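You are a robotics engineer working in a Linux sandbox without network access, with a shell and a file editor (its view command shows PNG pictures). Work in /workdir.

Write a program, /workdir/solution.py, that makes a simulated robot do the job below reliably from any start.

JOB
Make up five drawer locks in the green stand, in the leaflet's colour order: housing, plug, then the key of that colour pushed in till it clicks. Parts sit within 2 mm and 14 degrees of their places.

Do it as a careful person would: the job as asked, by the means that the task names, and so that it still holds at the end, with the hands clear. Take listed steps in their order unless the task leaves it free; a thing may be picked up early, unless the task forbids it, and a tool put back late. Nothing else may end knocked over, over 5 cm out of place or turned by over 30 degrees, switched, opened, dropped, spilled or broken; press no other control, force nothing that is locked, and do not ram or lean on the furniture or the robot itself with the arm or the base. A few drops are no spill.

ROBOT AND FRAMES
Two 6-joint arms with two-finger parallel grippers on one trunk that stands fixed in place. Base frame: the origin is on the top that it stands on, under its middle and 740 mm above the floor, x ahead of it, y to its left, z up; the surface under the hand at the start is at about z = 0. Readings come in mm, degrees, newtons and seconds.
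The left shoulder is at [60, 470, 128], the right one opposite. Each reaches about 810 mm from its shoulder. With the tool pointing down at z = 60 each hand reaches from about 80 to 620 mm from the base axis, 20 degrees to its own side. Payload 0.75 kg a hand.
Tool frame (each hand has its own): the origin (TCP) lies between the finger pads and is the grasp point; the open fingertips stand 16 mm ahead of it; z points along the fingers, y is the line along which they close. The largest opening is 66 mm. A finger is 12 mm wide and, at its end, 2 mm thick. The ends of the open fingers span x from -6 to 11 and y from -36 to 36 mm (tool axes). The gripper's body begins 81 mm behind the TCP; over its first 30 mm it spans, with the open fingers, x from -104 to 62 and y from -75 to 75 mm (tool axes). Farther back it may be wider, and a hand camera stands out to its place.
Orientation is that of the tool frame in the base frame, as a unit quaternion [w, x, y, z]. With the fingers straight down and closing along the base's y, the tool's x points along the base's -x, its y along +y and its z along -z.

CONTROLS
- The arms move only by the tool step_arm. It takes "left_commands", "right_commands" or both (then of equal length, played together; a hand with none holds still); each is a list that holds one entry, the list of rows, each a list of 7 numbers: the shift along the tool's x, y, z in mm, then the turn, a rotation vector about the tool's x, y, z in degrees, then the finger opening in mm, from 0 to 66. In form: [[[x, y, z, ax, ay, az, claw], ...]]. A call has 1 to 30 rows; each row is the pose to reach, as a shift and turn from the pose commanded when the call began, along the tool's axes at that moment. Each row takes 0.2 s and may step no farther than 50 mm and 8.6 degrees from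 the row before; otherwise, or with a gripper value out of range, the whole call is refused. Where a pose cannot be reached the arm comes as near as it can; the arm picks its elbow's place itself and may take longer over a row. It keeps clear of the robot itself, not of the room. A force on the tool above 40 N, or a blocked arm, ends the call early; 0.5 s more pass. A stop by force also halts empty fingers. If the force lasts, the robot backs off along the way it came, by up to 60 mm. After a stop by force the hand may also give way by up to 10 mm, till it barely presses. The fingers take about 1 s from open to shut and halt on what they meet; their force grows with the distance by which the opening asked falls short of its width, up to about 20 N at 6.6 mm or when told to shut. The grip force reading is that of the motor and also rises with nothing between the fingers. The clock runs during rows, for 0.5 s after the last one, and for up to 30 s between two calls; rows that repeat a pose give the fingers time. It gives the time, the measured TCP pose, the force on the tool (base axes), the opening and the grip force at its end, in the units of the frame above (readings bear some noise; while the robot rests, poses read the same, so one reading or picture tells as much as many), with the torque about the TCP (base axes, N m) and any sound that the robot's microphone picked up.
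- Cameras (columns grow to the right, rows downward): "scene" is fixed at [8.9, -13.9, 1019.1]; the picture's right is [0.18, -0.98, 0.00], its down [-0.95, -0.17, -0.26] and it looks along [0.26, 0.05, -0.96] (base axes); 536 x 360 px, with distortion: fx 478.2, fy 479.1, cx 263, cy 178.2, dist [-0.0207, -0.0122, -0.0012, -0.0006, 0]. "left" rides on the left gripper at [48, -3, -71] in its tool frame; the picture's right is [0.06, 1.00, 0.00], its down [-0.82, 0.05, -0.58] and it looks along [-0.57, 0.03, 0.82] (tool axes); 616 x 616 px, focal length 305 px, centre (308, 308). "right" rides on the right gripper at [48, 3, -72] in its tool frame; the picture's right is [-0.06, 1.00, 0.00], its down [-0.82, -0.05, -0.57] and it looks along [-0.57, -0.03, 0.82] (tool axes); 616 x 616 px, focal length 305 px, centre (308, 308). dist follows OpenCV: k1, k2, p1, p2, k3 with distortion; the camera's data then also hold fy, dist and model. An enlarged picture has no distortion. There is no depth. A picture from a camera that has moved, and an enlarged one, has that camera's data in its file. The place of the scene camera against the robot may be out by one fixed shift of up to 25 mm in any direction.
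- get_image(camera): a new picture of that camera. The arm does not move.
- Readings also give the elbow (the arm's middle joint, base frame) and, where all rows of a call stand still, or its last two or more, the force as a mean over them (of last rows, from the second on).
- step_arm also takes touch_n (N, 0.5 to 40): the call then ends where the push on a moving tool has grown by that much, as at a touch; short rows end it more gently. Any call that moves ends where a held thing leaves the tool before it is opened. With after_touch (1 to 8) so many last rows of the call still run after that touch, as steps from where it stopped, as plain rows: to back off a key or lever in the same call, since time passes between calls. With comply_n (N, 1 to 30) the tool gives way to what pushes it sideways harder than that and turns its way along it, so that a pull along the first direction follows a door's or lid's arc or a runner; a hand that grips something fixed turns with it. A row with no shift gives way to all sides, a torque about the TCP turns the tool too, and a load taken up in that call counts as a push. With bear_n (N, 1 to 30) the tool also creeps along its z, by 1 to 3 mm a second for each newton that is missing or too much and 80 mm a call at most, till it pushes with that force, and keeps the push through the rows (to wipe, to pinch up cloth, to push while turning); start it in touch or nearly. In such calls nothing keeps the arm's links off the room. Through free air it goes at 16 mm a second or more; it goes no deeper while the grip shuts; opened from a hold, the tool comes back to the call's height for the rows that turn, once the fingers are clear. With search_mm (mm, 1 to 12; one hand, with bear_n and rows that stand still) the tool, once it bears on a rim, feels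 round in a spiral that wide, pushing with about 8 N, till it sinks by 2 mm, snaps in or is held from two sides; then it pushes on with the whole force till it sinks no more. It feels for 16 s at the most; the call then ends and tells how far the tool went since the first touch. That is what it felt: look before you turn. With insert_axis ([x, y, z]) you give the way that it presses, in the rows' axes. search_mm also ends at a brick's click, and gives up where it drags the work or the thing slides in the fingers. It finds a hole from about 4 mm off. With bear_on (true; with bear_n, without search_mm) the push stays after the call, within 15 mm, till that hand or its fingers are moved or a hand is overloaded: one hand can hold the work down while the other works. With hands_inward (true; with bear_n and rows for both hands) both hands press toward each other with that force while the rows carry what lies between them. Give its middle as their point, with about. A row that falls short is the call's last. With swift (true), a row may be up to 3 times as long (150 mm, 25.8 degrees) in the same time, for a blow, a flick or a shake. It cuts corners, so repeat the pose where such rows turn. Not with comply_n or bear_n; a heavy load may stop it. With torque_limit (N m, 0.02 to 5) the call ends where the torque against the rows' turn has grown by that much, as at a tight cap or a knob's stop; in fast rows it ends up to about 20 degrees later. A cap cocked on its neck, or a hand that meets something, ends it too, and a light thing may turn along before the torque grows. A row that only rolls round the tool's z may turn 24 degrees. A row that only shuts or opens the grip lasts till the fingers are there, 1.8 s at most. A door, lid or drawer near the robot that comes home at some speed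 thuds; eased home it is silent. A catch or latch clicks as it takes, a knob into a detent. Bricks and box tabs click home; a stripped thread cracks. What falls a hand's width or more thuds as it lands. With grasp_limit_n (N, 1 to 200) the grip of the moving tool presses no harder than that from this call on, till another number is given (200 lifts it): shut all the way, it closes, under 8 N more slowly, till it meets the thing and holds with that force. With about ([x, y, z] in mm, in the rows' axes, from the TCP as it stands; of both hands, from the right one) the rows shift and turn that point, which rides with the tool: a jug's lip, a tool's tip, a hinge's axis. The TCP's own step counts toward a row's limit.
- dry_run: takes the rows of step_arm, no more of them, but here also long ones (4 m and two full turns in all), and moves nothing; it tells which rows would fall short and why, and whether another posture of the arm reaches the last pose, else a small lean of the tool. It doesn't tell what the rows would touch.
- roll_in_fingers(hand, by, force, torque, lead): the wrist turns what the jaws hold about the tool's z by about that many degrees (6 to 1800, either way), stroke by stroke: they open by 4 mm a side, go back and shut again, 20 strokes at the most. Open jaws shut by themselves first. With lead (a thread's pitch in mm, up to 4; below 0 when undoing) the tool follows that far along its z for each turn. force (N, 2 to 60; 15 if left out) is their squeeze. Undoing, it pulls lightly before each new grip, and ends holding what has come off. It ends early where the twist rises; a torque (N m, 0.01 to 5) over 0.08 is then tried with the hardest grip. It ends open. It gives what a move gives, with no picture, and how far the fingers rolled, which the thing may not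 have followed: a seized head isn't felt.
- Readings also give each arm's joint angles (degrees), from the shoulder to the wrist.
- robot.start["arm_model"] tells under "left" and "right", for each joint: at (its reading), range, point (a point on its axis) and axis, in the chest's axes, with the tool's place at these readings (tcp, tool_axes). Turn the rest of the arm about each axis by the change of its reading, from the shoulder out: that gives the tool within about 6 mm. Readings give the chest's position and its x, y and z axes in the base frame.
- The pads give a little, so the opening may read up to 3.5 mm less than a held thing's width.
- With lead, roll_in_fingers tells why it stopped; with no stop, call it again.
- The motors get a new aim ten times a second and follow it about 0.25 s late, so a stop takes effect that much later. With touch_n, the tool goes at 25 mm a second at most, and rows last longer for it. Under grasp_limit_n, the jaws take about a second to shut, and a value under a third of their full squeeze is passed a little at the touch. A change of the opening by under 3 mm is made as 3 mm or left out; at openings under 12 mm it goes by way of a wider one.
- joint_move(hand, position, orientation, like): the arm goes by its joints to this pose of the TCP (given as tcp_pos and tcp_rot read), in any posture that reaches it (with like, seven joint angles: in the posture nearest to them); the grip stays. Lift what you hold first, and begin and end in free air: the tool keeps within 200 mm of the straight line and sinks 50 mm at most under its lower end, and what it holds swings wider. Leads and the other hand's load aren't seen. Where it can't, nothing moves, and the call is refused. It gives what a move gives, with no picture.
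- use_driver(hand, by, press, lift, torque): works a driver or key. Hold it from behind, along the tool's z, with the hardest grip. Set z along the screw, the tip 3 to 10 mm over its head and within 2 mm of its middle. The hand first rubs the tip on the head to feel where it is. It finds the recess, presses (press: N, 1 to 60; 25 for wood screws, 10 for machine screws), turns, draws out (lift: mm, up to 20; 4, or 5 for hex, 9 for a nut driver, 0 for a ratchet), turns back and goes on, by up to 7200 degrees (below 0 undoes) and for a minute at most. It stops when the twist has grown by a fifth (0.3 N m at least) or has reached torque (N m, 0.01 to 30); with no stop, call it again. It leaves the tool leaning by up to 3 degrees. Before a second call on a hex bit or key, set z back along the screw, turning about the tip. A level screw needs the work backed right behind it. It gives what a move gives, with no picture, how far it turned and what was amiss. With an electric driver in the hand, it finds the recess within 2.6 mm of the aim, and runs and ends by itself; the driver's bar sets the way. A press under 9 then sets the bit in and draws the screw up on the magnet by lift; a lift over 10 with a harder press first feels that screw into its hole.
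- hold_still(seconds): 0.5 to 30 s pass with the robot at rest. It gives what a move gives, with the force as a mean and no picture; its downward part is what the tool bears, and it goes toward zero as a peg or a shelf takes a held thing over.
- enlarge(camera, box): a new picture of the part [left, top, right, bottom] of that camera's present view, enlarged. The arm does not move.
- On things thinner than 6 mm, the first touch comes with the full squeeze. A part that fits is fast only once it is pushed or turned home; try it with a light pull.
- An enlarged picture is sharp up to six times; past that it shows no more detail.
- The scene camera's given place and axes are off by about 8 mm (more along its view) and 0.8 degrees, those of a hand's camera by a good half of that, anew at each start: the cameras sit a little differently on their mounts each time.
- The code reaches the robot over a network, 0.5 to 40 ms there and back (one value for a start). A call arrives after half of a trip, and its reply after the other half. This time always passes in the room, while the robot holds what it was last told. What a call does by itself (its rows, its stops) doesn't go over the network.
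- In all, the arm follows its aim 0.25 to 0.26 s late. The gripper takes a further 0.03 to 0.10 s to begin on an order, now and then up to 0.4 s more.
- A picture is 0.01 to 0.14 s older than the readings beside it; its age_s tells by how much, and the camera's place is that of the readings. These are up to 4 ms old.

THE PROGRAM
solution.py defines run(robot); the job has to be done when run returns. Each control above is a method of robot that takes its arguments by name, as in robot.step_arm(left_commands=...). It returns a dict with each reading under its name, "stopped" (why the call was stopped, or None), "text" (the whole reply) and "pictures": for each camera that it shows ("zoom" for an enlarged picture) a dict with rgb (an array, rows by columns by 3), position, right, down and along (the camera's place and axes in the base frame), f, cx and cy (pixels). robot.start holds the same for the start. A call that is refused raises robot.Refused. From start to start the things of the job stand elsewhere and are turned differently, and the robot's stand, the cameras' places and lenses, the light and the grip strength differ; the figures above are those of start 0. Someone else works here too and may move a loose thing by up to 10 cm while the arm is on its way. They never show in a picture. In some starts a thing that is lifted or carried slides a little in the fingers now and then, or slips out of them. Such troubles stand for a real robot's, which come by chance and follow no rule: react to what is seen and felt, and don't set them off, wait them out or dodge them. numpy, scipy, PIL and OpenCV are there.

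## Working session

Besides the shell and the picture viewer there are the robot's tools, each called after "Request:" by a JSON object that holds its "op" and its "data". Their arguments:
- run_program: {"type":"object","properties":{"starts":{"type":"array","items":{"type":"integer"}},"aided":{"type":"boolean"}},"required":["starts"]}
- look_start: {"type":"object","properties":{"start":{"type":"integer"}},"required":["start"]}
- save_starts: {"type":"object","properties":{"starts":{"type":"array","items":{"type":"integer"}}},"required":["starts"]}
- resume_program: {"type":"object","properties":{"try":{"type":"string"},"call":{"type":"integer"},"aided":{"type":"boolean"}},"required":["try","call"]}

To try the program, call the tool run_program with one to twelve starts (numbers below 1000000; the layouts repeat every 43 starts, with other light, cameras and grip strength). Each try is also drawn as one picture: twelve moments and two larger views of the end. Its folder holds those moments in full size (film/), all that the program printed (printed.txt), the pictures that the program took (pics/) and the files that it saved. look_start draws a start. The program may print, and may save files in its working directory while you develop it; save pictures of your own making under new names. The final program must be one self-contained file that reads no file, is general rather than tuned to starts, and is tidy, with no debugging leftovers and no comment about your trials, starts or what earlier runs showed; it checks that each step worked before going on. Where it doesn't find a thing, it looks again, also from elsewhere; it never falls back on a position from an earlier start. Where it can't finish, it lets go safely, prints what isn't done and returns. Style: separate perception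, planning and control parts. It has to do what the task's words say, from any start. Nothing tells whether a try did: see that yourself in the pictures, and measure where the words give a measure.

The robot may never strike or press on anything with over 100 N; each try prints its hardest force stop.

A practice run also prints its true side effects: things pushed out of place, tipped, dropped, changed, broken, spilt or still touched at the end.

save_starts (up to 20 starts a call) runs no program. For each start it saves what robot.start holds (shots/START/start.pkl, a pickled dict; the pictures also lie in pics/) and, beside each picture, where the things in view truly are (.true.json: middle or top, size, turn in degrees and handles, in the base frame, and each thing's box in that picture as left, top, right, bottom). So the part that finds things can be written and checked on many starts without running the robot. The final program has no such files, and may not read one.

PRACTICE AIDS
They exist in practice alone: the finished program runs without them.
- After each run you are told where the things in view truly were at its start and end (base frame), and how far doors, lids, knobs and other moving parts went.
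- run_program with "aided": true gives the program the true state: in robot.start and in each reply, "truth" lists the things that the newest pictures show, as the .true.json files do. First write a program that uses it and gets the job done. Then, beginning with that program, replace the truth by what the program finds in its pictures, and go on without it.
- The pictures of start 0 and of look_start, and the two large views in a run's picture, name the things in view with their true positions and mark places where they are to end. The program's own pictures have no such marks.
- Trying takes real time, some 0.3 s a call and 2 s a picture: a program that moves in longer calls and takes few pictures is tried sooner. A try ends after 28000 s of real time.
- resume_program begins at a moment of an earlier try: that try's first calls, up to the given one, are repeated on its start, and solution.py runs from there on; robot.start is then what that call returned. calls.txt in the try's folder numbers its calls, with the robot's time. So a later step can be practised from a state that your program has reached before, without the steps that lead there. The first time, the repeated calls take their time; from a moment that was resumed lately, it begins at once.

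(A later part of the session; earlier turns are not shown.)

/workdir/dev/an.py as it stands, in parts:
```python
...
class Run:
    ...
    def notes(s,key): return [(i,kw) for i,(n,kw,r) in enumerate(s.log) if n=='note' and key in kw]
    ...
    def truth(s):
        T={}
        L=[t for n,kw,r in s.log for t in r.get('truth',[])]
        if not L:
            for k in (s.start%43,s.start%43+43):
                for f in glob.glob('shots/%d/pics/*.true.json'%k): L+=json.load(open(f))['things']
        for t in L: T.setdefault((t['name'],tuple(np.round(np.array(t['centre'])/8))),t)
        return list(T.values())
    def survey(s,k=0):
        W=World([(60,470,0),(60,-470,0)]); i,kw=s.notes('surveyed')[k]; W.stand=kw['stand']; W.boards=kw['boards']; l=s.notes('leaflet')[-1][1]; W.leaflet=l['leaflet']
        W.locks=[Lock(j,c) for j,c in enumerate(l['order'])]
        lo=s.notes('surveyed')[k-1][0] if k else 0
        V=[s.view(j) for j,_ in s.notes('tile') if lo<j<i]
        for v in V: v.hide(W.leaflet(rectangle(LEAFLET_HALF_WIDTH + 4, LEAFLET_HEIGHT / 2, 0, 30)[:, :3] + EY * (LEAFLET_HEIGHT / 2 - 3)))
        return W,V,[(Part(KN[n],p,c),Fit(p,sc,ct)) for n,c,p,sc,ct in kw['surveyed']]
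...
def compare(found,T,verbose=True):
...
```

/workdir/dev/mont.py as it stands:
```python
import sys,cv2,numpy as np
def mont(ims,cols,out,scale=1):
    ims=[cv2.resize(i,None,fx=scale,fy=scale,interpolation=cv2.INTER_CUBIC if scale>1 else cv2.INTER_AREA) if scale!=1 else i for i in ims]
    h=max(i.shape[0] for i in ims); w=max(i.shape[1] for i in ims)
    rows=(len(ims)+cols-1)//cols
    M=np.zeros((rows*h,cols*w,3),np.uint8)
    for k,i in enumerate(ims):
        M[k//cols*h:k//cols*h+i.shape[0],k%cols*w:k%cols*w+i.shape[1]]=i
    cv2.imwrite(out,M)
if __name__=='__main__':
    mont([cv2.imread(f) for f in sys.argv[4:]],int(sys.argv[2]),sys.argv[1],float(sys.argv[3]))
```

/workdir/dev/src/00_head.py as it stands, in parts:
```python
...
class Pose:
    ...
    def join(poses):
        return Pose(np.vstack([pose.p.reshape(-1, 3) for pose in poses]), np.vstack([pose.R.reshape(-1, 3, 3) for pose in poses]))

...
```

```bash
cd /workdir; cat dev/src/45_plan.py dev/src/50_arm.py
```

```text
# ---------------------------------------------------------------- planning: grasps, places and routes

PAD_DEPTH, OPENING_MARGIN, HOVER, REGRASP_COST = 5.5, 9.0, 40.0, 50.0


def grasps_of(kind):
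    """Poses of the tool in a part's frame: the fingers close across its axis and may lean about that line."""
    leans = ([0, 10, 20, 28, 35, 42, 49, 56, 70, 90], [75, 90, 105], [90, 110, 124, 131, 138, 145])
    grasps = []
    for depth, lean in zip(kind.pads, leans):
        R = about(EZ, np.arange(0, 360.0, 180 if kind is KEY else 15))[:, None] @ DOWN @ about(EY, np.union1d(lean, np.negative(lean)))
        grasps.append(Pose(-depth * EZ, R) * Pose(PAD_DEPTH * EZ - FINGERTIP))
    return Pose.join(grasps)


def clear_of_floor(kind, tools, floor):
    """How far tools must rise for their open fingertips to clear a floor."""
    tips = np.vstack([finger_points(FINGER_CORNERS[:4], kind.width + OPENING_MARGIN, side) for side in (1, -1)])
    return np.maximum(floor + 1.2 - tools(tips)[..., 2].min(-1), 0)


def hold_costs(arm, kind, tools, floor, solids, most_rise):
    """What it costs an arm to have its tool at each of these poses round a part; infinite where it can't be done."""
    lean, roll = slant(-tools.R[..., 2]), np.abs(tools.R[..., 2, 1])
    costs = np.where((lean < 59) & (roll < 0.3), 0.2 * lean + 3 * (lean / 40) ** 4 + 40 * roll, np.inf)
    usable = np.isfinite(costs)
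    tools = tools[usable]
    rise = clear_of_floor(kind, tools, floor)
    tools = tools.shifted(rise[:, None] * EZ)
    codes = np.round(np.c_[tools.p, 50 * tools.R.reshape(-1, 9)] + 0.123) @ np.exp(np.arange(12))
    _, first, same = np.unique(codes, return_index=True, return_inverse=True)
    tools = tools[first]
    q = arm.chain.reach(tools)
    extra = arm.chain.strain(q) + 0.3 * arm.chain.strain(arm.chain.reach(tools.shifted(EZ * (HOVER + 5))))
    extra += np.where(rise[first] < most_rise, rise[first], np.inf)
    reached = np.isfinite(extra)
    gaps = arm_clearance(arm.chain, q[reached], hand_spheres(kind.width + OPENING_MARGIN), solids, 8.0, table=-3.0)
    extra[reached] += np.where(gaps > 0.8, 45 * (1 - gaps / 8.0) ** 2, np.inf)
    costs[usable] += extra[same]
    return costs


def squared_up(pose, across):
    """A round part's pose, rolled about its own axis till its y is as near as can be to a direction."""
    return pose * upright(0, 0, 0, angle_about(EZ, EY, pose.R.T @ across))


def free_spots(solids, count=26):
    """Places on the table, spread over its middle, with room round them; and that room."""
    spots = level_grid(np.arange(100, 431, 10.0), np.arange(-260, 301, 10.0))
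    column = spots[:, None] + np.array([5.0, 30.0, 60.0])[:, None] * EZ
    room = clearance(column, np.zeros(3), solids, 75)
    liking, chosen = np.where(room > 33, room - 0.12 * np.abs(spots[:, 1]) - 0.05 * np.abs(spots[:, 0] - 230), -np.inf), []
    while len(chosen) < count and np.isfinite(liking.max()):
        chosen.append(liking.argmax())
        liking[np.linalg.norm(spots - spots[chosen[-1]], axis=1) < 55] = -np.inf
    return spots[chosen], room[chosen]


class Plan:
    """The cheapest way of one part to its seat: directly, or set down and taken anew on the way."""

    def __init__(self, world, arms, part, lock):
        self.world, self.arms, self.part, self.kind = world, arms, part, part.kind
        self.solids = world.solids(without=part)
        self.grasps = grasps_of(self.kind)
        self.seats = world.stand * lock.seat(self.kind) * upright(0, 0, 0, np.array([0.0, 180.0]))
        self.seat_floor = STAND_TOP + {HOUSING: 0.0, PLUG: HOUSING.seat, KEY: PLUG.seat}[self.kind]
        self.to_seat = np.array([self.seat_costs(arm, self.grasps).min(0) for arm in arms])
        self.rests = self.onward = self.to_rest = None

    def seat_costs(self, arm, grasps):
        tools = self.seats[:, None] * grasps
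        lean = slant(-tools.R[..., 2])
        costs = hold_costs(arm, self.kind, tools, self.seat_floor, self.solids, 10.0)
        if self.kind is KEY:
            return costs
        return costs + np.where(lean < 37, 0.4 * lean, np.inf) + 6 * np.abs(tools.R[..., 1] @ self.world.stand.R[:, 1])

    def rest_costs(self, arm, rests, grasps):
        return hold_costs(arm, self.kind, rests[:, None] * grasps, 0.0, self.solids, 7.0 if self.kind is KEY else 4.0)

    def weigh_rests(self):
        """Finds poses on the table at which the part could wait, and what the way on from each would cost."""
        shapes = [] if self.kind is KEY else self.kind.rests["standing"][:1]
        if self.kind is KEY or not self.part.standing:
            shapes += [self.kind.rests["lying"][0] * upright(0, 0, 0, roll) for roll in (0, 180)]
        spots, room = free_spots(self.solids)
        places = Pose(spots[:, None], about(EZ, np.arange(0, 360.0, 30)))
        self.rests = Pose.join([places * shape for shape in shapes])
        toll = REGRASP_COST + np.tile(np.repeat(0.4 * (75 - room), 12), len(shapes)) + 0.2 * slant(self.rests.R[..., 2])
        table = np.stack([self.rest_costs(arm, self.rests, self.grasps) for arm in self.arms], 1)
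        seatable = ((self.rests.R[:, 2, 2] > 0.9) | (self.kind is KEY))[:, None, None]
        self.to_rest = np.full(self.to_seat.shape, np.inf)
        for _ in range(3):
            exits = np.where(seatable, np.minimum(self.to_seat, self.to_rest), self.to_rest)
            self.onward = toll + (table + exits).min((1, 2), initial=np.inf)
            self.to_rest = (table + self.onward[:, None, None]).min(0, initial=np.inf)

    def pick(self, near=None, shunned=()):
        """Cost, arm and tool pose of the best grasp; near is an arm that should keep its posture if it can."""
        pose = self.part.pose
        if self.kind is not KEY and abs(pose.R[2, 2]) < 0.5:
            pose = squared_up(pose, np.cross(EZ, pose.R[:, 2]))
        aside = np.array([0.0, -2.7, 2.7])[:, None]
        tools, floor = pose * self.grasps * Pose(aside[..., None] * EX), pose(self.kind.hull())[:, 2].min()
        floor = floor if floor > 3 else 0.0
        costs = np.array([hold_costs(arm, self.kind, tools, floor, self.solids, 7.0 if self.kind is KEY else 4.0) for arm in self.arms])
        costs += 4 * np.abs(aside)
        for k, arm in enumerate(self.arms):
            if arm is near:
                costs[k] -= 12 * np.exp(-(np.linalg.norm(tools.R - arm.pose.R, axis=(-2, -1)) / 0.25) ** 2)
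            for R in shunned:
                costs[k] += 15 * np.exp(-(np.linalg.norm(tools.R - R, axis=(-2, -1)) / 0.6) ** 2)
        to_seat = (self.to_seat if self.part.standing or self.kind is KEY else self.to_seat + np.inf)[:, None]
        if self.rests is None and (costs + to_seat).min() > costs.min() + REGRASP_COST:
            self.weigh_rests()
        costs += to_seat if self.rests is None else np.minimum(to_seat, self.to_rest[:, None])
        k, *best = np.unravel_index(costs.argmin(), costs.shape)
        tool = tools[tuple(best)]
        return costs.min(), self.arms[k], tool.shifted(EZ * clear_of_floor(self.kind, tool, floor))

    def place(self, arm, held):
        """For a part held thus in the tool frame: its goal, whether that is its seat, and the held pose to use."""
        costs = self.seat_costs(arm, Pose.join([held.inv()]))[:, 0]
        options = [(costs.min(), self.seats[costs.argmin()], True, held)]
        if self.rests is None and costs.min() > REGRASP_COST + 15:
            self.weigh_rests()
        if self.rests is not None and len(self.rests):
            level = held if self.kind is KEY else squared_up(held, EY)
            standing = self.rests.R[:, 2, 2] > 0.9
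            for chosen, pose in ((standing, held), (~standing, level)):
                if chosen.any():
                    rests = self.rests[chosen]
                    costs = self.rest_costs(arm, rests, Pose.join([pose.inv()]))[:, 0] + np.minimum(self.onward[chosen], 1e3)
                    options.append((costs.min(), rests[costs.argmin()], False, pose))
        return min(options, key=lambda option: option[0])


def vantage(arms, target, distance, solids, yaw=0.0, side=None, above=25.0):
    """Arm and joint angles from which a hand camera has a point in the clear band over its fingers.

    The line of sight is as near as can be to straight down, or to the direction side; the hand's yaw near the one given.
    """
    wanted = -EZ if side is None else unit(side)
    leans = level_grid(*[np.array([-40, -28, -18, -9, 0, 9, 18, 28, 40.0])] * 2)
    yaws = np.arange(-180, 180.0, 20)
    costs = (0.7 * np.linalg.norm(leans, axis=1)[:, None] + 0.2 * np.abs(yaws)).ravel()
    options = []
    for arm in arms:
        sight = arm.eye.pose.R @ about(EX, above) @ EZ
        aimed = Rotation.align_vectors([wanted, about(EZ, yaw) @ EY], [sight, EY], [1e3, 1])[0].as_matrix()
        R = (turn(leans)[:, None] @ about(wanted, yaws) @ aimed).reshape(-1, 3, 3)
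        q = arm.chain.reach(Pose(target, R) * Pose(-arm.eye.pose.p - distance * sight))
        total = costs + 0.5 * arm.chain.strain(q)
        best = [k for k in np.argsort(total)[:300] if np.isfinite(total[k])]
        free = arm_clearance(arm.chain, q[best], hand_spheres(66.0), solids, 30.0) > 25
        options += [(total[k], arm, q[k]) for k in np.array(best, int)[free][:1]]
    return min(options, key=lambda option: option[0])[1:] if options else (None, None)


def route(chain, start, end, spheres, solids):
    """Joint angles along a way between two postures, arched as little as keeps it clear."""
    t = np.linspace(0, 1, 41)[:, None]
    best = -np.inf, None
    for back, up in ((0, 0), (3, 2), (6, 4), (12, 0), (10, 8), (20, 0), (16, 14), (30, -10), (30, 10), (45, -10)):
        path = start + t * (end - start) + np.sin(np.pi * t).clip(0) ** 0.6 * [0, -back, -up, 0, back + up, 0]
        path[1:-1] = np.clip(path[1:-1], chain.low + 4 + 8 * np.eye(6)[2], chain.high - 4)
        gaps = arm_clearance(chain, path, spheres, solids, 25.0)
        gone = np.r_[0, np.linalg.norm(np.diff(chain.pose(path).p, axis=0), axis=1).cumsum()]
        spare = (gaps - np.minimum(22, np.minimum(gaps[0] + 0.2 * gone, gaps[-1] + 0.2 * (gone[-1] - gone)))).min()
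        if spare > best[0]:
            best = spare, path
        if spare > -2:
            break
    return best[1]


# ---------------------------------------------------------------- control: one arm

# Degrees by which friction lets each joint trail its aim.
DEAD_BAND = np.array([0.12, 0.8, 0.48, 0.2, 0.25, 0.2])
WIDE = 66.0


class Mishap(Exception):
    """A step didn't work out; the job goes on from a fresh look."""


class Arm:
    """One arm with its gripper and camera. q are the motors' readings, q + offset the true joint angles."""

    def __init__(self, robot, side):
        self.robot, self.side = robot, side
        self.sign = 1 if side == "left" else -1
        self.chain = Chain(robot.start, side)
        self.claw, self.heard = WIDE, []
        self.lag, self.offset = np.zeros(6), np.zeros(6)
        self.read(robot.start)
        self.eye = Eye(self.chain.pose(self.q).inv() * View(robot.start["pictures"][side]).camera)

    @property
    def pose(self):
        return self.chain.pose(self.q + self.offset)

    def read(self, reply):
        w, x, y, z = reply[self.side + "_tcp_rot"]
        read = Pose(reply[self.side + "_tcp_pos"], Rotation.from_quat([x, y, z, w]).as_matrix())
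        q = np.array(reply[self.side + "_joint angles"])[JOINTS]
        tool, jac = self.chain.jacobian(q)
        self.q = q + np.linalg.solve(jac.T @ jac + np.eye(6), jac.T @ read.minus(tool))
        self.width = reply[self.side + "_grip_width"]
        self.force = np.array(reply[self.side + "_contact_force"])
        if reply.get("heard"):
            self.heard.append(str(reply["heard"]))

    def look(self, at=None, size=None, box=None):
        """A picture from the hand: the whole, or enlarged to a box of pixels or to so many mm round a point."""
        if at is not None:
            whole = View(self.robot.start["pictures"][self.side])
            whole.camera = self.pose * self.eye.pose
            half = int(np.clip(size / 2 * whole.scale(at), whole.size[0] / 12, whole.size[0] / 2))
            u, v = np.clip(whole.project(at), half, whole.size - half).astype(int).tolist()
            box = [u - half, v - half, u + half, v + half]
        if box is None:
            view = View(self.robot.get_image(camera=self.side)["pictures"][self.side])
        else:
            view = View(self.robot.enlarge(camera=self.side, box=box)["pictures"]["zoom"])
        q = self.chain.solve(view.camera * self.eye.given.inv(), self.q)
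        if q is not None:
            self.lag, self.q = self.lag + self.q - q, q
        tool = self.pose
        view.camera = tool * self.eye.pose
        for side in (1, -1):
            for corners in (FINGER_CORNERS, FINGER_ROOT):
                view.hide(tool(finger_points(corners, self.width, side)))
        margin = 2 * int(0.25 * view.scale(tool(FINGERTIP))) + 3
        view.hidden = cv2.dilate(view.hidden, np.ones((margin, margin), np.uint8))
        note(cam=view.camera, tool=tool, width=self.width, side=self.side)  #DBG
        return view

    def send(self, aims, claw=None, **options):
        """Plays rows whose aims are given as motor angles; tells why the call was stopped, if it was."""
        self.claw = self.claw if claw is None else float(claw)
        steps = self.chain.pose(self.q + self.lag).inv() * self.chain.pose(np.array(aims))
        rows = np.c_[steps.p, turn_of(steps.R), np.full(len(aims), self.claw)].tolist()
        before = self.q
        reply = self.robot.step_arm(**{self.side + "_commands": [rows]}, **options)
        self.read(reply)
        moved = self.q - before
        trust = np.clip((np.abs(moved) - 0.1) / 3.0, 0, 1) * 0.7 + 0.3 * (np.abs(moved) > 0.1)
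        self.lag = aims[-1] - self.q
        self.lag += trust * (np.sign(moved) * DEAD_BAND - self.lag)
        if reply["stopped"]:
            self.lag = np.zeros(6)
        return reply["stopped"]

    def grip(self, opening):
        self.send([self.q + self.lag] * 3, opening)

    def relax(self):
        """Takes back the push that the arm has built up against something."""
        self.send([self.q] * 2)

    def follow(self, path, step=33.0, claw=None, touch=None):
        """Moves along true joint angles, so many mm a row. With a touch in N, tells whether that ended it."""
        tools = self.chain.pose(path)
        turns = np.linalg.norm(turn_of(tools.R[1:] @ flipped(tools.R[:-1])), axis=1)
        rows = np.r_[0, np.maximum(np.linalg.norm(np.diff(tools.p, axis=0), axis=1) / step, turns / 6.0).cumsum()]
        at = np.linspace(0, rows[-1], max(2, int(np.ceil(rows[-1])) + 1))
        path = np.stack([np.interp(at, rows, joint) for joint in np.transpose(path)], 1)
        for first in range(0, len(path) - 1, 28):
            lag, aims = self.lag.copy(), []
            piece = path[first:first + 29]
            for a, b in zip(piece, piece[1:]):
                way = np.sign(b - a) * (np.abs(b - a) > 0.02)
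                lag += way * np.maximum(0.85 * DEAD_BAND - way * lag, 0)
                aims.append(b - self.offset + lag)
            stopped = self.send(aims + aims[-1:], claw, **({"touch_n": touch} if touch else {}))
            if stopped and not touch:
                raise Mishap(f"the {self.side} arm was stopped: {stopped}")
            if stopped:
                return True
        return False

    def go(self, *goals, **options):
        """Moves the tool in straight lines through some poses."""
        path, start = [self.q + self.offset], self.pose
        for goal in goals:
            gap = goal.minus(start)
            for t in np.linspace(0, 1, 2 + int(np.abs(gap).max() / 12))[1:]:
                path.append(self.chain.solve(start.nudged(gap * t), path[-1]))
                if path[-1] is None:
                    raise Mishap(f"the {self.side} arm can't reach that far")
            start = goal
        return self.follow(np.array(path), **options)

    def rise(self, height, **options):
        """Moves straight up, drawing in toward the shoulder where the arm would get too long."""
        tool = self.pose
        inward = unit((self.chain.points[1] - tool.p) * [1, 1, 0])
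        goals = tool.shifted(height * EZ + np.outer(np.arange(0, 60, 4.0), inward))
        return self.go(goals[np.argmax(self.chain.reach(goals)[:, 2] > 12)], **options)

    def swing(self, q, solids, load=None, claw=None):
        """Goes to a posture by a clear route; load are spheres in the tool frame that it carries."""
        if q is None or not np.all(np.isfinite(q)):
            raise Mishap(f"the {self.side} arm can't reach that far")
        spheres = hand_spheres(self.width if claw is None else max(claw, self.width))
        spheres = spheres if load is None else np.vstack([spheres, load])
        self.follow(route(self.chain, self.q + self.offset, q, spheres, solids), claw=claw)
        if np.linalg.norm(self.pose.p - self.chain.pose(q).p) > 20:
            raise Mishap(f"the {self.side} arm fell short")
```

```bash
cd /workdir; cat dev/src/60_scout.py; cat dev/an.py dev/build.py dev/logwrap.py dev/x7.py
```

```text
# ---------------------------------------------------------------- control: looking round

SURVEY_TILES = [[left, 0, left + 250, 250] for left in (0, 183, 366)]

# Views of the stand for calibration: mm along it from its middle, distance, and the hand's yaw and leans in degrees.
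STAND_VIEWS = [(40, 230, 0, 15, 0), (80, 190, 60, 10, -10), (90, 180, -60, 15, 10), (60, 150, 0, 5, 15), (110, 150, 20, -15, -10),
               (20, 170, -20, 30, -5), (100, 130, 0, 10, 0)]


class Scout:
    """Takes the hands round to see things, and keeps the world up to date."""

    def __init__(self, robot):
        self.arms = [Arm(robot, "left"), Arm(robot, "right")]
        self.world = World([arm.chain.points[0] for arm in self.arms])
        self.busy = list(self.arms)

    def park(self, arm):
        if arm in self.busy:
            arm.swing(arm.chain.reach(Pose((270, 480 * arm.sign, 240), DOWN)), self.world.solids(), claw=WIDE)
            self.busy.remove(arm)

    def use(self, arm):
        """Gets the other arm out of the way."""
        for other in self.arms:
            if other is not arm:
                self.park(other)
        self.busy = [arm]

    def view_from(self, target, distance, arms=None, **options):
        """Brings a hand to where its camera looks at a point; None if no hand gets there."""
        arm, q = vantage(arms or self.arms, np.array(target, float), distance, self.world.solids(), **options)
        if arm is not None:
            self.use(arm)
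            arm.swing(q, self.world.solids(), claw=WIDE)
        return arm

    def aim(self, arm, target, distance, yaw, inward, ahead):
        """Turns a hand's camera on a point, leaning farther inward where the arm needs that; tells whether it could."""
        sight = arm.eye.pose.R @ about(EX, 24.0) @ EZ
        for extra in (0, 10, 20, 30):
            R = turn([-arm.sign * (inward + extra), ahead, 0]) @ about(EZ, arm.sign * yaw) @ DOWN
            tool = Pose(target, R) * Pose(-arm.eye.pose.p - distance * sight)
            q = arm.chain.reach(tool)
            if q[2] > 25 and q[4] > 12 and tool.p[2] > 88:
                if arm_clearance(arm.chain, q[None], hand_spheres(WIDE), self.world.solids(), 20.0)[0] > 15:
                    arm.swing(q, self.world.solids())
                    return True
        return False

    def measure_eye(self, arm):
        for openings in ((24.0, WIDE), (36.0, 14.0, WIDE)):
            views, widths = [], []
            for opening in openings:
                arm.grip(opening)
                view = arm.look(arm.pose((3, 0, 5)), 60) if opening < 30 else arm.look()
                view.camera, view.hidden[:] = arm.eye.given, 0
                views.append(view)
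                widths.append(arm.width)
            eye = find_eye(views, widths)
            if eye is not None:
                arm.eye.measured = eye
                return
        raise Mishap(f"the {arm.side} camera doesn't show the fingers")

    def calibrate(self):
        """Finds the stand, and with it where the hands and their cameras truly are."""
        calibration = Calibration(self.arms)
        for arm in self.arms:
            self.use(arm)
            known = self.world.stand is not None
            guess = self.world.stand if known else upright(240, 0, STAND_TOP, -90)
            for k, (shift, distance, yaw) in enumerate([((0, 0, 0), 280, 0), ((-40, 30, 0), 320, 20), ((40, -30, 0), 320, -20)]):
                if self.aim(arm, guess.p + shift, distance, yaw, 25, 0):
                    if arm.eye.measured is arm.eye.given:
                        self.measure_eye(arm)
                    view = arm.look()
                    fit = search_stand(view, guess, 70 if known else 130)
                    note(first=(arm.side, round(fit.score, 2), fit.count))  #DBG
                    if fit.score > 0.55 and fit.count > 150:
                        break
            else:
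                raise Mishap(f"the {arm.side} hand doesn't find the stand")
            calibration.add(arm, view, fit)
            self.world.stand = calibration.stand
            for along, *place in STAND_VIEWS:
                if self.aim(arm, calibration.stand((-arm.sign * along, 0, 0)), *place):
                    view = arm.look()
                    fit = search_stand(view, calibration.stand, 18)
                    view.forget()
                    note(cal=(arm.side, round(fit.score, 2), fit.count, fit.pose.minus(calibration.stand)))  #DBG
                    if fit.score > 0.55:
                        calibration.add(arm, view, fit)
            calibration.revise()
            self.world.stand = calibration.stand
        note(calibrated=calibration.state, scores=[round(s.score, 2) for s in calibration.sightings])  #DBG

    def study_leaflet(self):
        """Finds the leaflet and reads the colour order from it."""
        for across, distance in ((-80, 370), (-170, 330), (10, 350), (-120, 400)):
            arm = self.view_from((520, across, 70), distance, side=(1, 0.05, -0.5))
            leaflet = arm and find_leaflet(arm.look())
            if leaflet is None:
                continue
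            self.world.leaflet, bar = leaflet, leaflet(LEAFLET_BAR.p)
            arm = self.view_from(bar, 0.65 * distance, side=-leaflet.R[:, 2] - 0.4 * EZ)
            order = arm and read_leaflet(arm.look(bar, 190), leaflet)
            note(leaflet=leaflet, order=order)  #DBG
            if order:
                self.world.locks = [Lock(index, colour) for index, colour in enumerate(order)]
                return
        raise Mishap("the leaflet can't be read")

    def survey(self, variant=0):
        """Looks over the whole table for the boards and the loose parts; each variant looks from other places."""
        world, views = self.world, []
        shift, yaw = [((0, 0), 0), ((75, 120), 35), ((-60, -120), -35)][variant % 3]
        columns = (370, 30, -310) if self.arms[0] in self.busy else (-310, 30, 370)
        for k, y in enumerate(columns):
            for x in (135, 285, 435)[::(-1) ** k]:
                arm = self.view_from((x + shift[0], y + shift[1], 15), 290, yaw=yaw)
                for box in SURVEY_TILES if arm else ():
                    views.append(arm.look(box=box))
                    note(tile=len(views))  #DBG
                    views[-1].hide(world.leaflet(rectangle(LEAFLET_HALF_WIDTH + 4, LEAFLET_HEIGHT / 2, 0, 30)[:, :3] + EY * (LEAFLET_HEIGHT / 2 - 3)))
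        world.boards = find_boards(views)
        found = sorted(find_parts(views, world), key=lambda pair: -pair[1].evidence)
        world.parts = [part for part, _ in found]
        note(surveyed=[(p.kind.name, p.colour, p.pose, f.score, f.count) for p, f in found], boards=world.boards, stand=world.stand)  #DBG
from tools import *
import pickle,time
def unplain(x):
    if isinstance(x,tuple) and len(x)==3 and isinstance(x[0],str) and x[0]=='POSE': return Pose(x[1],x[2])
    if isinstance(x,(list,tuple)): return type(x)(unplain(a) for a in x)
    if isinstance(x,dict): return {k:unplain(a) for k,a in x.items()}
    return x
KN={k.name:k for k in KINDS}
class Run:
    def __init__(s,d):
        s.d=d if d.startswith('runs') else 'runs/'+d; s.log=[(n,unplain(kw),r) for n,kw,r in lg.load(s.d)]; s.start=int(s.d.split('start')[1])
    def notes(s,key): return [(i,kw) for i,(n,kw,r) in enumerate(s.log) if n=='note' and key in kw]
    def view(s,i):
        while not (s.log[i][0]=='note' and 'cam' in s.log[i][1]): i-=1
        kw=s.log[i][1]; v=vw(list(s.log[i-1][2]['pictures'].values())[0]); v.camera=kw['cam']; tool=kw['tool']; v.tool=tool
        for side in (1,-1):
            for c in (FINGER_CORNERS,FINGER_ROOT): v.hide(tool(finger_points(c,kw['width'],side)))
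        m=2*int(0.25*v.scale(tool(FINGERTIP)))+3; v.hidden=cv2.dilate(v.hidden,np.ones((m,m),np.uint8)); return v
    def truth(s):
        T={}
        L=[t for n,kw,r in s.log for t in r.get('truth',[])]
        if not L:
            for k in (s.start%43,s.start%43+43):
                for f in glob.glob('shots/%d/pics/*.true.json'%k): L+=json.load(open(f))['things']
        for t in L: T.setdefault((t['name'],tuple(np.round(np.array(t['centre'])/8))),t)
        return list(T.values())
    def survey(s,k=0):
        W=World([(60,470,0),(60,-470,0)]); i,kw=s.notes('surveyed')[k]; W.stand=kw['stand']; W.boards=kw['boards']; l=s.notes('leaflet')[-1][1]; W.leaflet=l['leaflet']
        W.locks=[Lock(j,c) for j,c in enumerate(l['order'])]
        lo=s.notes('surveyed')[k-1][0] if k else 0
        V=[s.view(j) for j,_ in s.notes('tile') if lo<j<i]
        for v in V: v.hide(W.leaflet(rectangle(LEAFLET_HALF_WIDTH + 4, LEAFLET_HEIGHT / 2, 0, 30)[:, :3] + EY * (LEAFLET_HEIGHT / 2 - 3)))
        return W,V,[(Part(KN[n],p,c),Fit(p,sc,ct)) for n,c,p,sc,ct in kw['surveyed']]
def name_of(p): return 'drawer lock housing' if p.kind is HOUSING else p.colour+('-capped plug' if p.kind is PLUG else ' key')
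def compare(found,T,verbose=True):
    T=[t for t in T if 'housing' in t['name'] or 'capped' in t['name'] or t['name'].endswith(' key')]; used=set(); out=[]; good=[]
    for p,f in found:
        c=[(np.linalg.norm(p.middle-t['centre']),j) for j,t in enumerate(T) if t['name']==name_of(p)]
        d,j=min(c) if c else (99,-1)
        if d<12 and j not in used and p.standing==(T[j]['tilt']<20): used.add(j); good.append((f.score,f.evidence,d,p.kind.name[0]+('' if p.standing else '_')))
        else: out.append('FALSE %s %s %s tilt%.0f s%.2f e%.0f'%(p.kind.name,p.colour,p.middle.round(),slant(p.pose.R[:,2]),f.score,f.evidence))
    out+=['MISS %s %s t%d'%(t['name'],t['centre'],t['tilt']) for j,t in enumerate(T) if j not in used]
    return ' '.join('%s%.0f/%.0f'%(k,100*s,e) for s,e,d,k in sorted(good)[:15])+' maxd %.1f'%max([g[2] for g in good]+[0]),out
def show(V,found,W,sc=0.45,cols=6,spots=False):
    ims=[]
    for v in V:
        im=np.clip(v.rgb[:,:,::-1]*1.25,0,255).astype(np.uint8); n=0
        for p,f in found:
            if v.shows(v.project(p.middle)): n+=1; im=draw(v,placed(p.kind.model(1.5)(p.pose.inv()(v.camera.p)),p.pose),im)
        for b in W.boards: im=draw(v,placed(board_model(b.p[2])(b.inv()(v.camera.p)),b),im,(255,255,0))
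        if spots:
            for s,uv in busy_spots(v,W): n+=1; cv2.circle(im,tuple(uv.astype(int)),8,(0,0,255),2); cv2.putText(im,'%.0f'%(s*1000),tuple(uv.astype(int)+12),0,1,(0,0,255),2)
            v.forget()
        if n: ims.append(im)
    mont(ims,cols,'view/m1.png',sc)
if __name__=='__main__':
    R=Run(sys.argv[1]); W,V,F=R.survey(); g,o=compare(F,R.truth()); print(g); print('\n'.join(o))
    print([kw['first'] for i,kw in R.notes('first')],R.notes('calibrated')[0][1],[kw['board'] for i,kw in R.notes('board')],len(R.notes('spot')))
    show(V,F,W,0.5,6,True)
import sys,glob,re
final='--final' in sys.argv
extra=[a for a in sys.argv[1:] if a.endswith('.py')]
src=''.join(open(f).read() for f in sorted(glob.glob('dev/src/*.py')))
for f in extra: src+='\n'+open(f).read()
if final: src=''.join(l for l in src.splitlines(True) if not l.rstrip().endswith('#DBG'))
else: src+=open('dev/logwrap.py').read()
src=re.sub(r'\n{4,}','\n\n\n',src)
open('solution.py','w').write(src.rstrip()+'\n')
compile(src,'solution.py','exec')

_LOG = []
def _plain(x):
    if isinstance(x, Pose): return ('POSE', x.p, x.R)
    if isinstance(x, (list, tuple)): return type(x)(_plain(a) for a in x)
    if isinstance(x, dict): return {k: _plain(a) for k, a in x.items()}
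    return x
def note(**kw): _LOG.append(('note', _plain(kw), {'pictures': {}}))
class _Logged:
    def __init__(s, robot):
        s._r = robot; s.start = robot.start; s.Refused = robot.Refused; s.log = _LOG
        s._add('start', {}, robot.start)
    def _add(s, name, kw, r):
        o = {k: v for k, v in r.items() if k != 'pictures'}
        o['pictures'] = {c: {k: v for k, v in p.items() if k != 'rgb'} for c, p in r.get('pictures', {}).items()}
        s.log.append((name, kw, o))
    def __getattr__(s, name):
        f = getattr(s._r, name)
        def call(**kw):
            try:
                r = f(**kw)
            except s.Refused as e:
                s.log.append((name, kw, {'refused': str(e), 'pictures': {}})); raise
            s._add(name, kw, r); return r
        return call
_run = run
def run(robot):
    import pickle
    del _LOG[:]
    try:
        _run(_Logged(robot))
    finally:
        pickle.dump(_LOG, open('log.pkl', 'wb'))
def run(robot):
    import time
    S=Scout(robot); t=time.process_time()
    S.calibrate(); t1=time.process_time(); S.study_leaflet(); t2=time.process_time(); S.survey()
    print([l.colour for l in S.world.locks],len(S.world.parts),[b.p[2] for b in S.world.boards],'%.0f %.0f %.0f'%(t1-t,t2-t1,time.process_time()-t2))
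    for a in S.arms: S.park(a)
    robot.get_image(camera='scene')
```

```bash
cd /workdir; cat dev/tools.py dev/lg.py; export OMP_NUM_THREADS=1 OPENBLAS_NUM_THREADS=1; cat > dev/t22.py <<'E'
from an import *
for d in sys.argv[1:]:
    R=Run(d); W,V,F=R.survey(); g,o=compare(F,R.truth()); print(d,g); print('  '+'\n  '.join(o)); print('  ',[kw['board'][1:] for i,kw in R.notes('board')])
E
python3 dev/t22.py 018_start{2,5,6,8} 2>&1 | cut -c1-220
```

```text
import sys,glob,json,os; sys.path.insert(0,'/workdir/dev')
import lg
from mont import mont
for _f in sorted(glob.glob('/workdir/dev/src/*.py')): exec(compile(open(_f).read(),_f,'exec'))
from scipy.optimize import least_squares
NOTES=[]
def note(**kw): NOTES.append(kw)
np.set_printoptions(suppress=True,precision=2,linewidth=170)
def vw(p): return View(lg.rgb(p))
def ldv(f):
    p=json.load(open(f[:-4]+'.json')); p['file']=f; return vw(p)
def draw(view,edges,im=None,col=(0,255,255),sc=1,gain=1.0):
    if im is None: im=cv2.resize(np.clip(view.rgb[:,:,::-1]*gain,0,255).astype(np.uint8),None,fx=sc,fy=sc,interpolation=cv2.INTER_CUBIC)
    if len(edges):
        uv=view.project(edges[:,:3])
        for p,ok in zip(uv,view.shows(uv)):
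            if ok: cv2.circle(im,tuple(((p*sc-0.5)*16).astype(int)),14,col,-1,cv2.LINE_AA,4)
    return im
def shape_fit(items,model,par,free,reaches,slack=None,verbose=True):
    """items: list of dict(views=[(view,extra)],pose); model(par,eye,extra)->(edges,keepmask). Joint fit of poses and shape."""
    par=dict(par)
    for reach in reaches:
        n=len(free); H=np.eye(n)*1e-2; g=np.zeros(n); blocks=[]; tot=[]
        for it in items:
            pose=it['pose']; rows=[]
            for view,ex in it['views']:
                eye=pose.inv()(view.camera.p); e0,keep=model(par,eye,ex); e=placed(e0,pose)
                uv,nr=image_edges(view,e); keep=keep&view.shows(uv)
                if keep.sum()<3: continue
                e,uv,nr=e[keep],uv[keep],nr[keep]
                px=max(2.5,reach*view.scale(e[:,:3].mean(0)))
                o,s=edge_peaks(view,uv,nr,e[:,6],px); sg=max(0.8,px*0.4)
                l=s*np.exp(-.5*(o/sg)**2); b=l.argmax(1); ii=np.arange(len(b)); l=l[ii,b]; t=o[ii,b]; tot.append(l)
                Jp=np.stack([((view.project(pose.nudged(d*0.01)(e0[keep,:3]))-uv)*nr).sum(1)*100 for d in np.eye(6)],1)
                Js=np.zeros((len(t),n))
                for k,nm in enumerate(free):
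                    q=dict(par); q[nm]+=0.01
                    Js[:,k]=((view.project(pose(model(q,eye,ex)[0][keep,:3]))-uv)*nr).sum(1)*100
                rows.append((Jp,Js,t,l/sg**2))
            Jp,Js,t,w=[np.concatenate(x) for x in zip(*rows)]
            st=1/np.array(it.get('slack',slack or [20]*6))**2; off=pose.minus(it.get('prior',pose))
            A=Jp.T@(Jp*w[:,None])+np.diag(st); B=Jp.T@(Js*w[:,None]); a=Jp.T@(w*t)-st*off; Ai=np.linalg.inv(A)
            H+=Js.T@(Js*w[:,None])-B.T@Ai@B; g+=Js.T@(w*t)-B.T@Ai@a; blocks.append((Ai,B,a))
        d=np.linalg.solve(H,g)
        for k,nm in enumerate(free): par[nm]+=d[k]
        for it,(Ai,B,a) in zip(items,blocks): it['pose']=it['pose'].nudged(Ai@(a-B@d))
    if verbose: print('score %.2f'%np.concatenate(tot).mean(),' '.join('%s=%.2f(%.2f)'%(k,par[k],s) for k,s in zip(free,np.sqrt(np.diag(np.linalg.inv(H))))))
    return par
def line(a,b,n,dark=0):
    a=np.array(a,float);b=np.array(b,float)
    return np.c_[a+(np.arange(n)[:,None]+.5)/n*(b-a),np.tile(unit(b-a),(n,1)),np.full(n,dark)]
def tool_of(r,side):
    w,x,y,z=r[side+'_tcp_rot']; return Pose(r[side+'_tcp_pos'],Rotation.from_quat([x,y,z,w]).as_matrix())
import pickle,glob,cv2,os,numpy as np
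def load(d):
    log=pickle.load(open(d+'/log.pkl','rb'))
    files=sorted(glob.glob(d+'/pics/*.png'),key=lambda f:(int(os.path.basename(f).split('_')[0]),f))
    i=0
    for n,kw,r in log:
        for c in sorted(r['pictures']):
            if i<len(files) and files[i].endswith(c+'.png'):
                r['pictures'][c]['file']=files[i]
            i+=1
    return log
def rgb(p):
    p=dict(p); p['rgb']=cv2.imread(p['file'])[:,:,::-1].copy(); return p
018_start2 h53/43 h54/52 h58/52 h61/58 p_64/69 h64/72 k68/67 p68/72 k72/43 p73/75 k73/75 p75/77 p75/78 k83/81 maxd 7.5
  FALSE key yellow [ 229. -254.   30.] tilt2 s0.74 e78
  FALSE housing None [ 322. -227.   17.] tilt76 s0.60 e74
  FALSE housing None [501. 101.   9.] tilt77 s0.63 e59
  FALSE housing None [ 323. -178.   10.] tilt79 s0.73 e57
  FALSE housing None [  37. -418.    9.] tilt72 s0.47 e41
  FALSE plug white [  69. -548.    8.] tilt90 s0.55 e35
  MISS white key [231.0, -253.0, 31.0] t0
   [([67, -38, 24], 0.51), ([22, 111, 71], 0.58), ([58, 63, 151], 0.76)]
018_start5 h53/40 h_59/66 h59/65 h61/70 p66/63 h67/59 k68/66 p69/64 p69/67 p69/65 k70/70 p70/73 k73/66 k75/79 maxd 9.7
  FALSE housing None [ 152. -179.   23.] tilt91 s0.52 e56
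  FALSE housing None [154. 128.  22.] tilt91 s0.46 e42
  FALSE key white [193.  70.  30.] tilt3 s0.49 e34
  MISS white key [285.0, -297.0, 31.0] t0
   [([102, -30, -12], 0.6), ([110, 137, 75], 0.58), ([-34, -55, -35], 0.08), ([2, 4, 86], 0.81)]
018_start6 h_60/67 h61/63 h62/62 h63/71 k64/53 k68/66 p_70/87 k71/72 p73/67 p74/76 k74/68 p80/86 p82/96 maxd 9.9
  FALSE housing None [ 199. -147.   54.] tilt79 s0.62 e58
  FALSE housing None [205. -80.  53.] tilt77 s0.60 e53
  FALSE key white [ 265. -229.   30.] tilt1 s0.60 e53
  FALSE housing None [313.   4.   5.] tilt6 s0.64 e52
  FALSE housing None [ 227. -123.   19.] tilt81 s0.48 e45
  FALSE housing None [232. 115.  53.] tilt82 s0.48 e42
  MISS drawer lock housing [303.0, 0.0, 12.0] t0
  MISS green key [262.0, -236.0, 31.0] t0
   [([108, -38, 9], 0.56), ([44, 65, 15], 0.57), ([58, 45, 116], 0.76)]
018_start8 p_54/46 h58/45 h66/75 h66/75 k66/64 h66/73 h68/77 k72/65 k75/79 p76/77 p77/80 p78/81 k78/85 k80/77 p81/86 maxd 8.9
  FALSE housing None [ 306. -221.   20.] tilt75 s0.58 e67
  FALSE housing None [ 82. 427.   9.] tilt79 s0.53 e56
  FALSE housing None [ 325. -194.   12.] tilt90 s0.70 e52
  FALSE housing None [ 65. 547.  12.] tilt90 s0.50 e47
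  FALSE housing None [386. 294.  21.] tilt78 s0.49 e47
  FALSE housing None [305.  66.  13.] tilt92 s0.50 e46
  FALSE housing None [130. 459.  11.] tilt87 s0.50 e46
  FALSE housing None [ 55. 577.  11.] tilt90 s0.48 e42
  FALSE housing None [381. 184.  22.] tilt79 s0.47 e40
  FALSE key yellow [388. 131.  34.] tilt1 s0.50 e31
  FALSE housing None [ 332. -220.   17.] tilt77 s0.53 e27
  FALSE key white [ 70. 560.  31.] tilt0 s0.48 e22
   [([159, -40, -6], 0.71), ([128, 108, 50], 0.72), ([12, -2, 87], 0.75)]
```

```bash
cd /workdir; export OMP_NUM_THREADS=1 OPENBLAS_NUM_THREADS=1; python3 dev/an.py 018_start6 > /dev/null; python3 -c "
import cv2; print(cv2.imread('view/m1.png').shape)"
```

```text
(924, 1848, 3)
```

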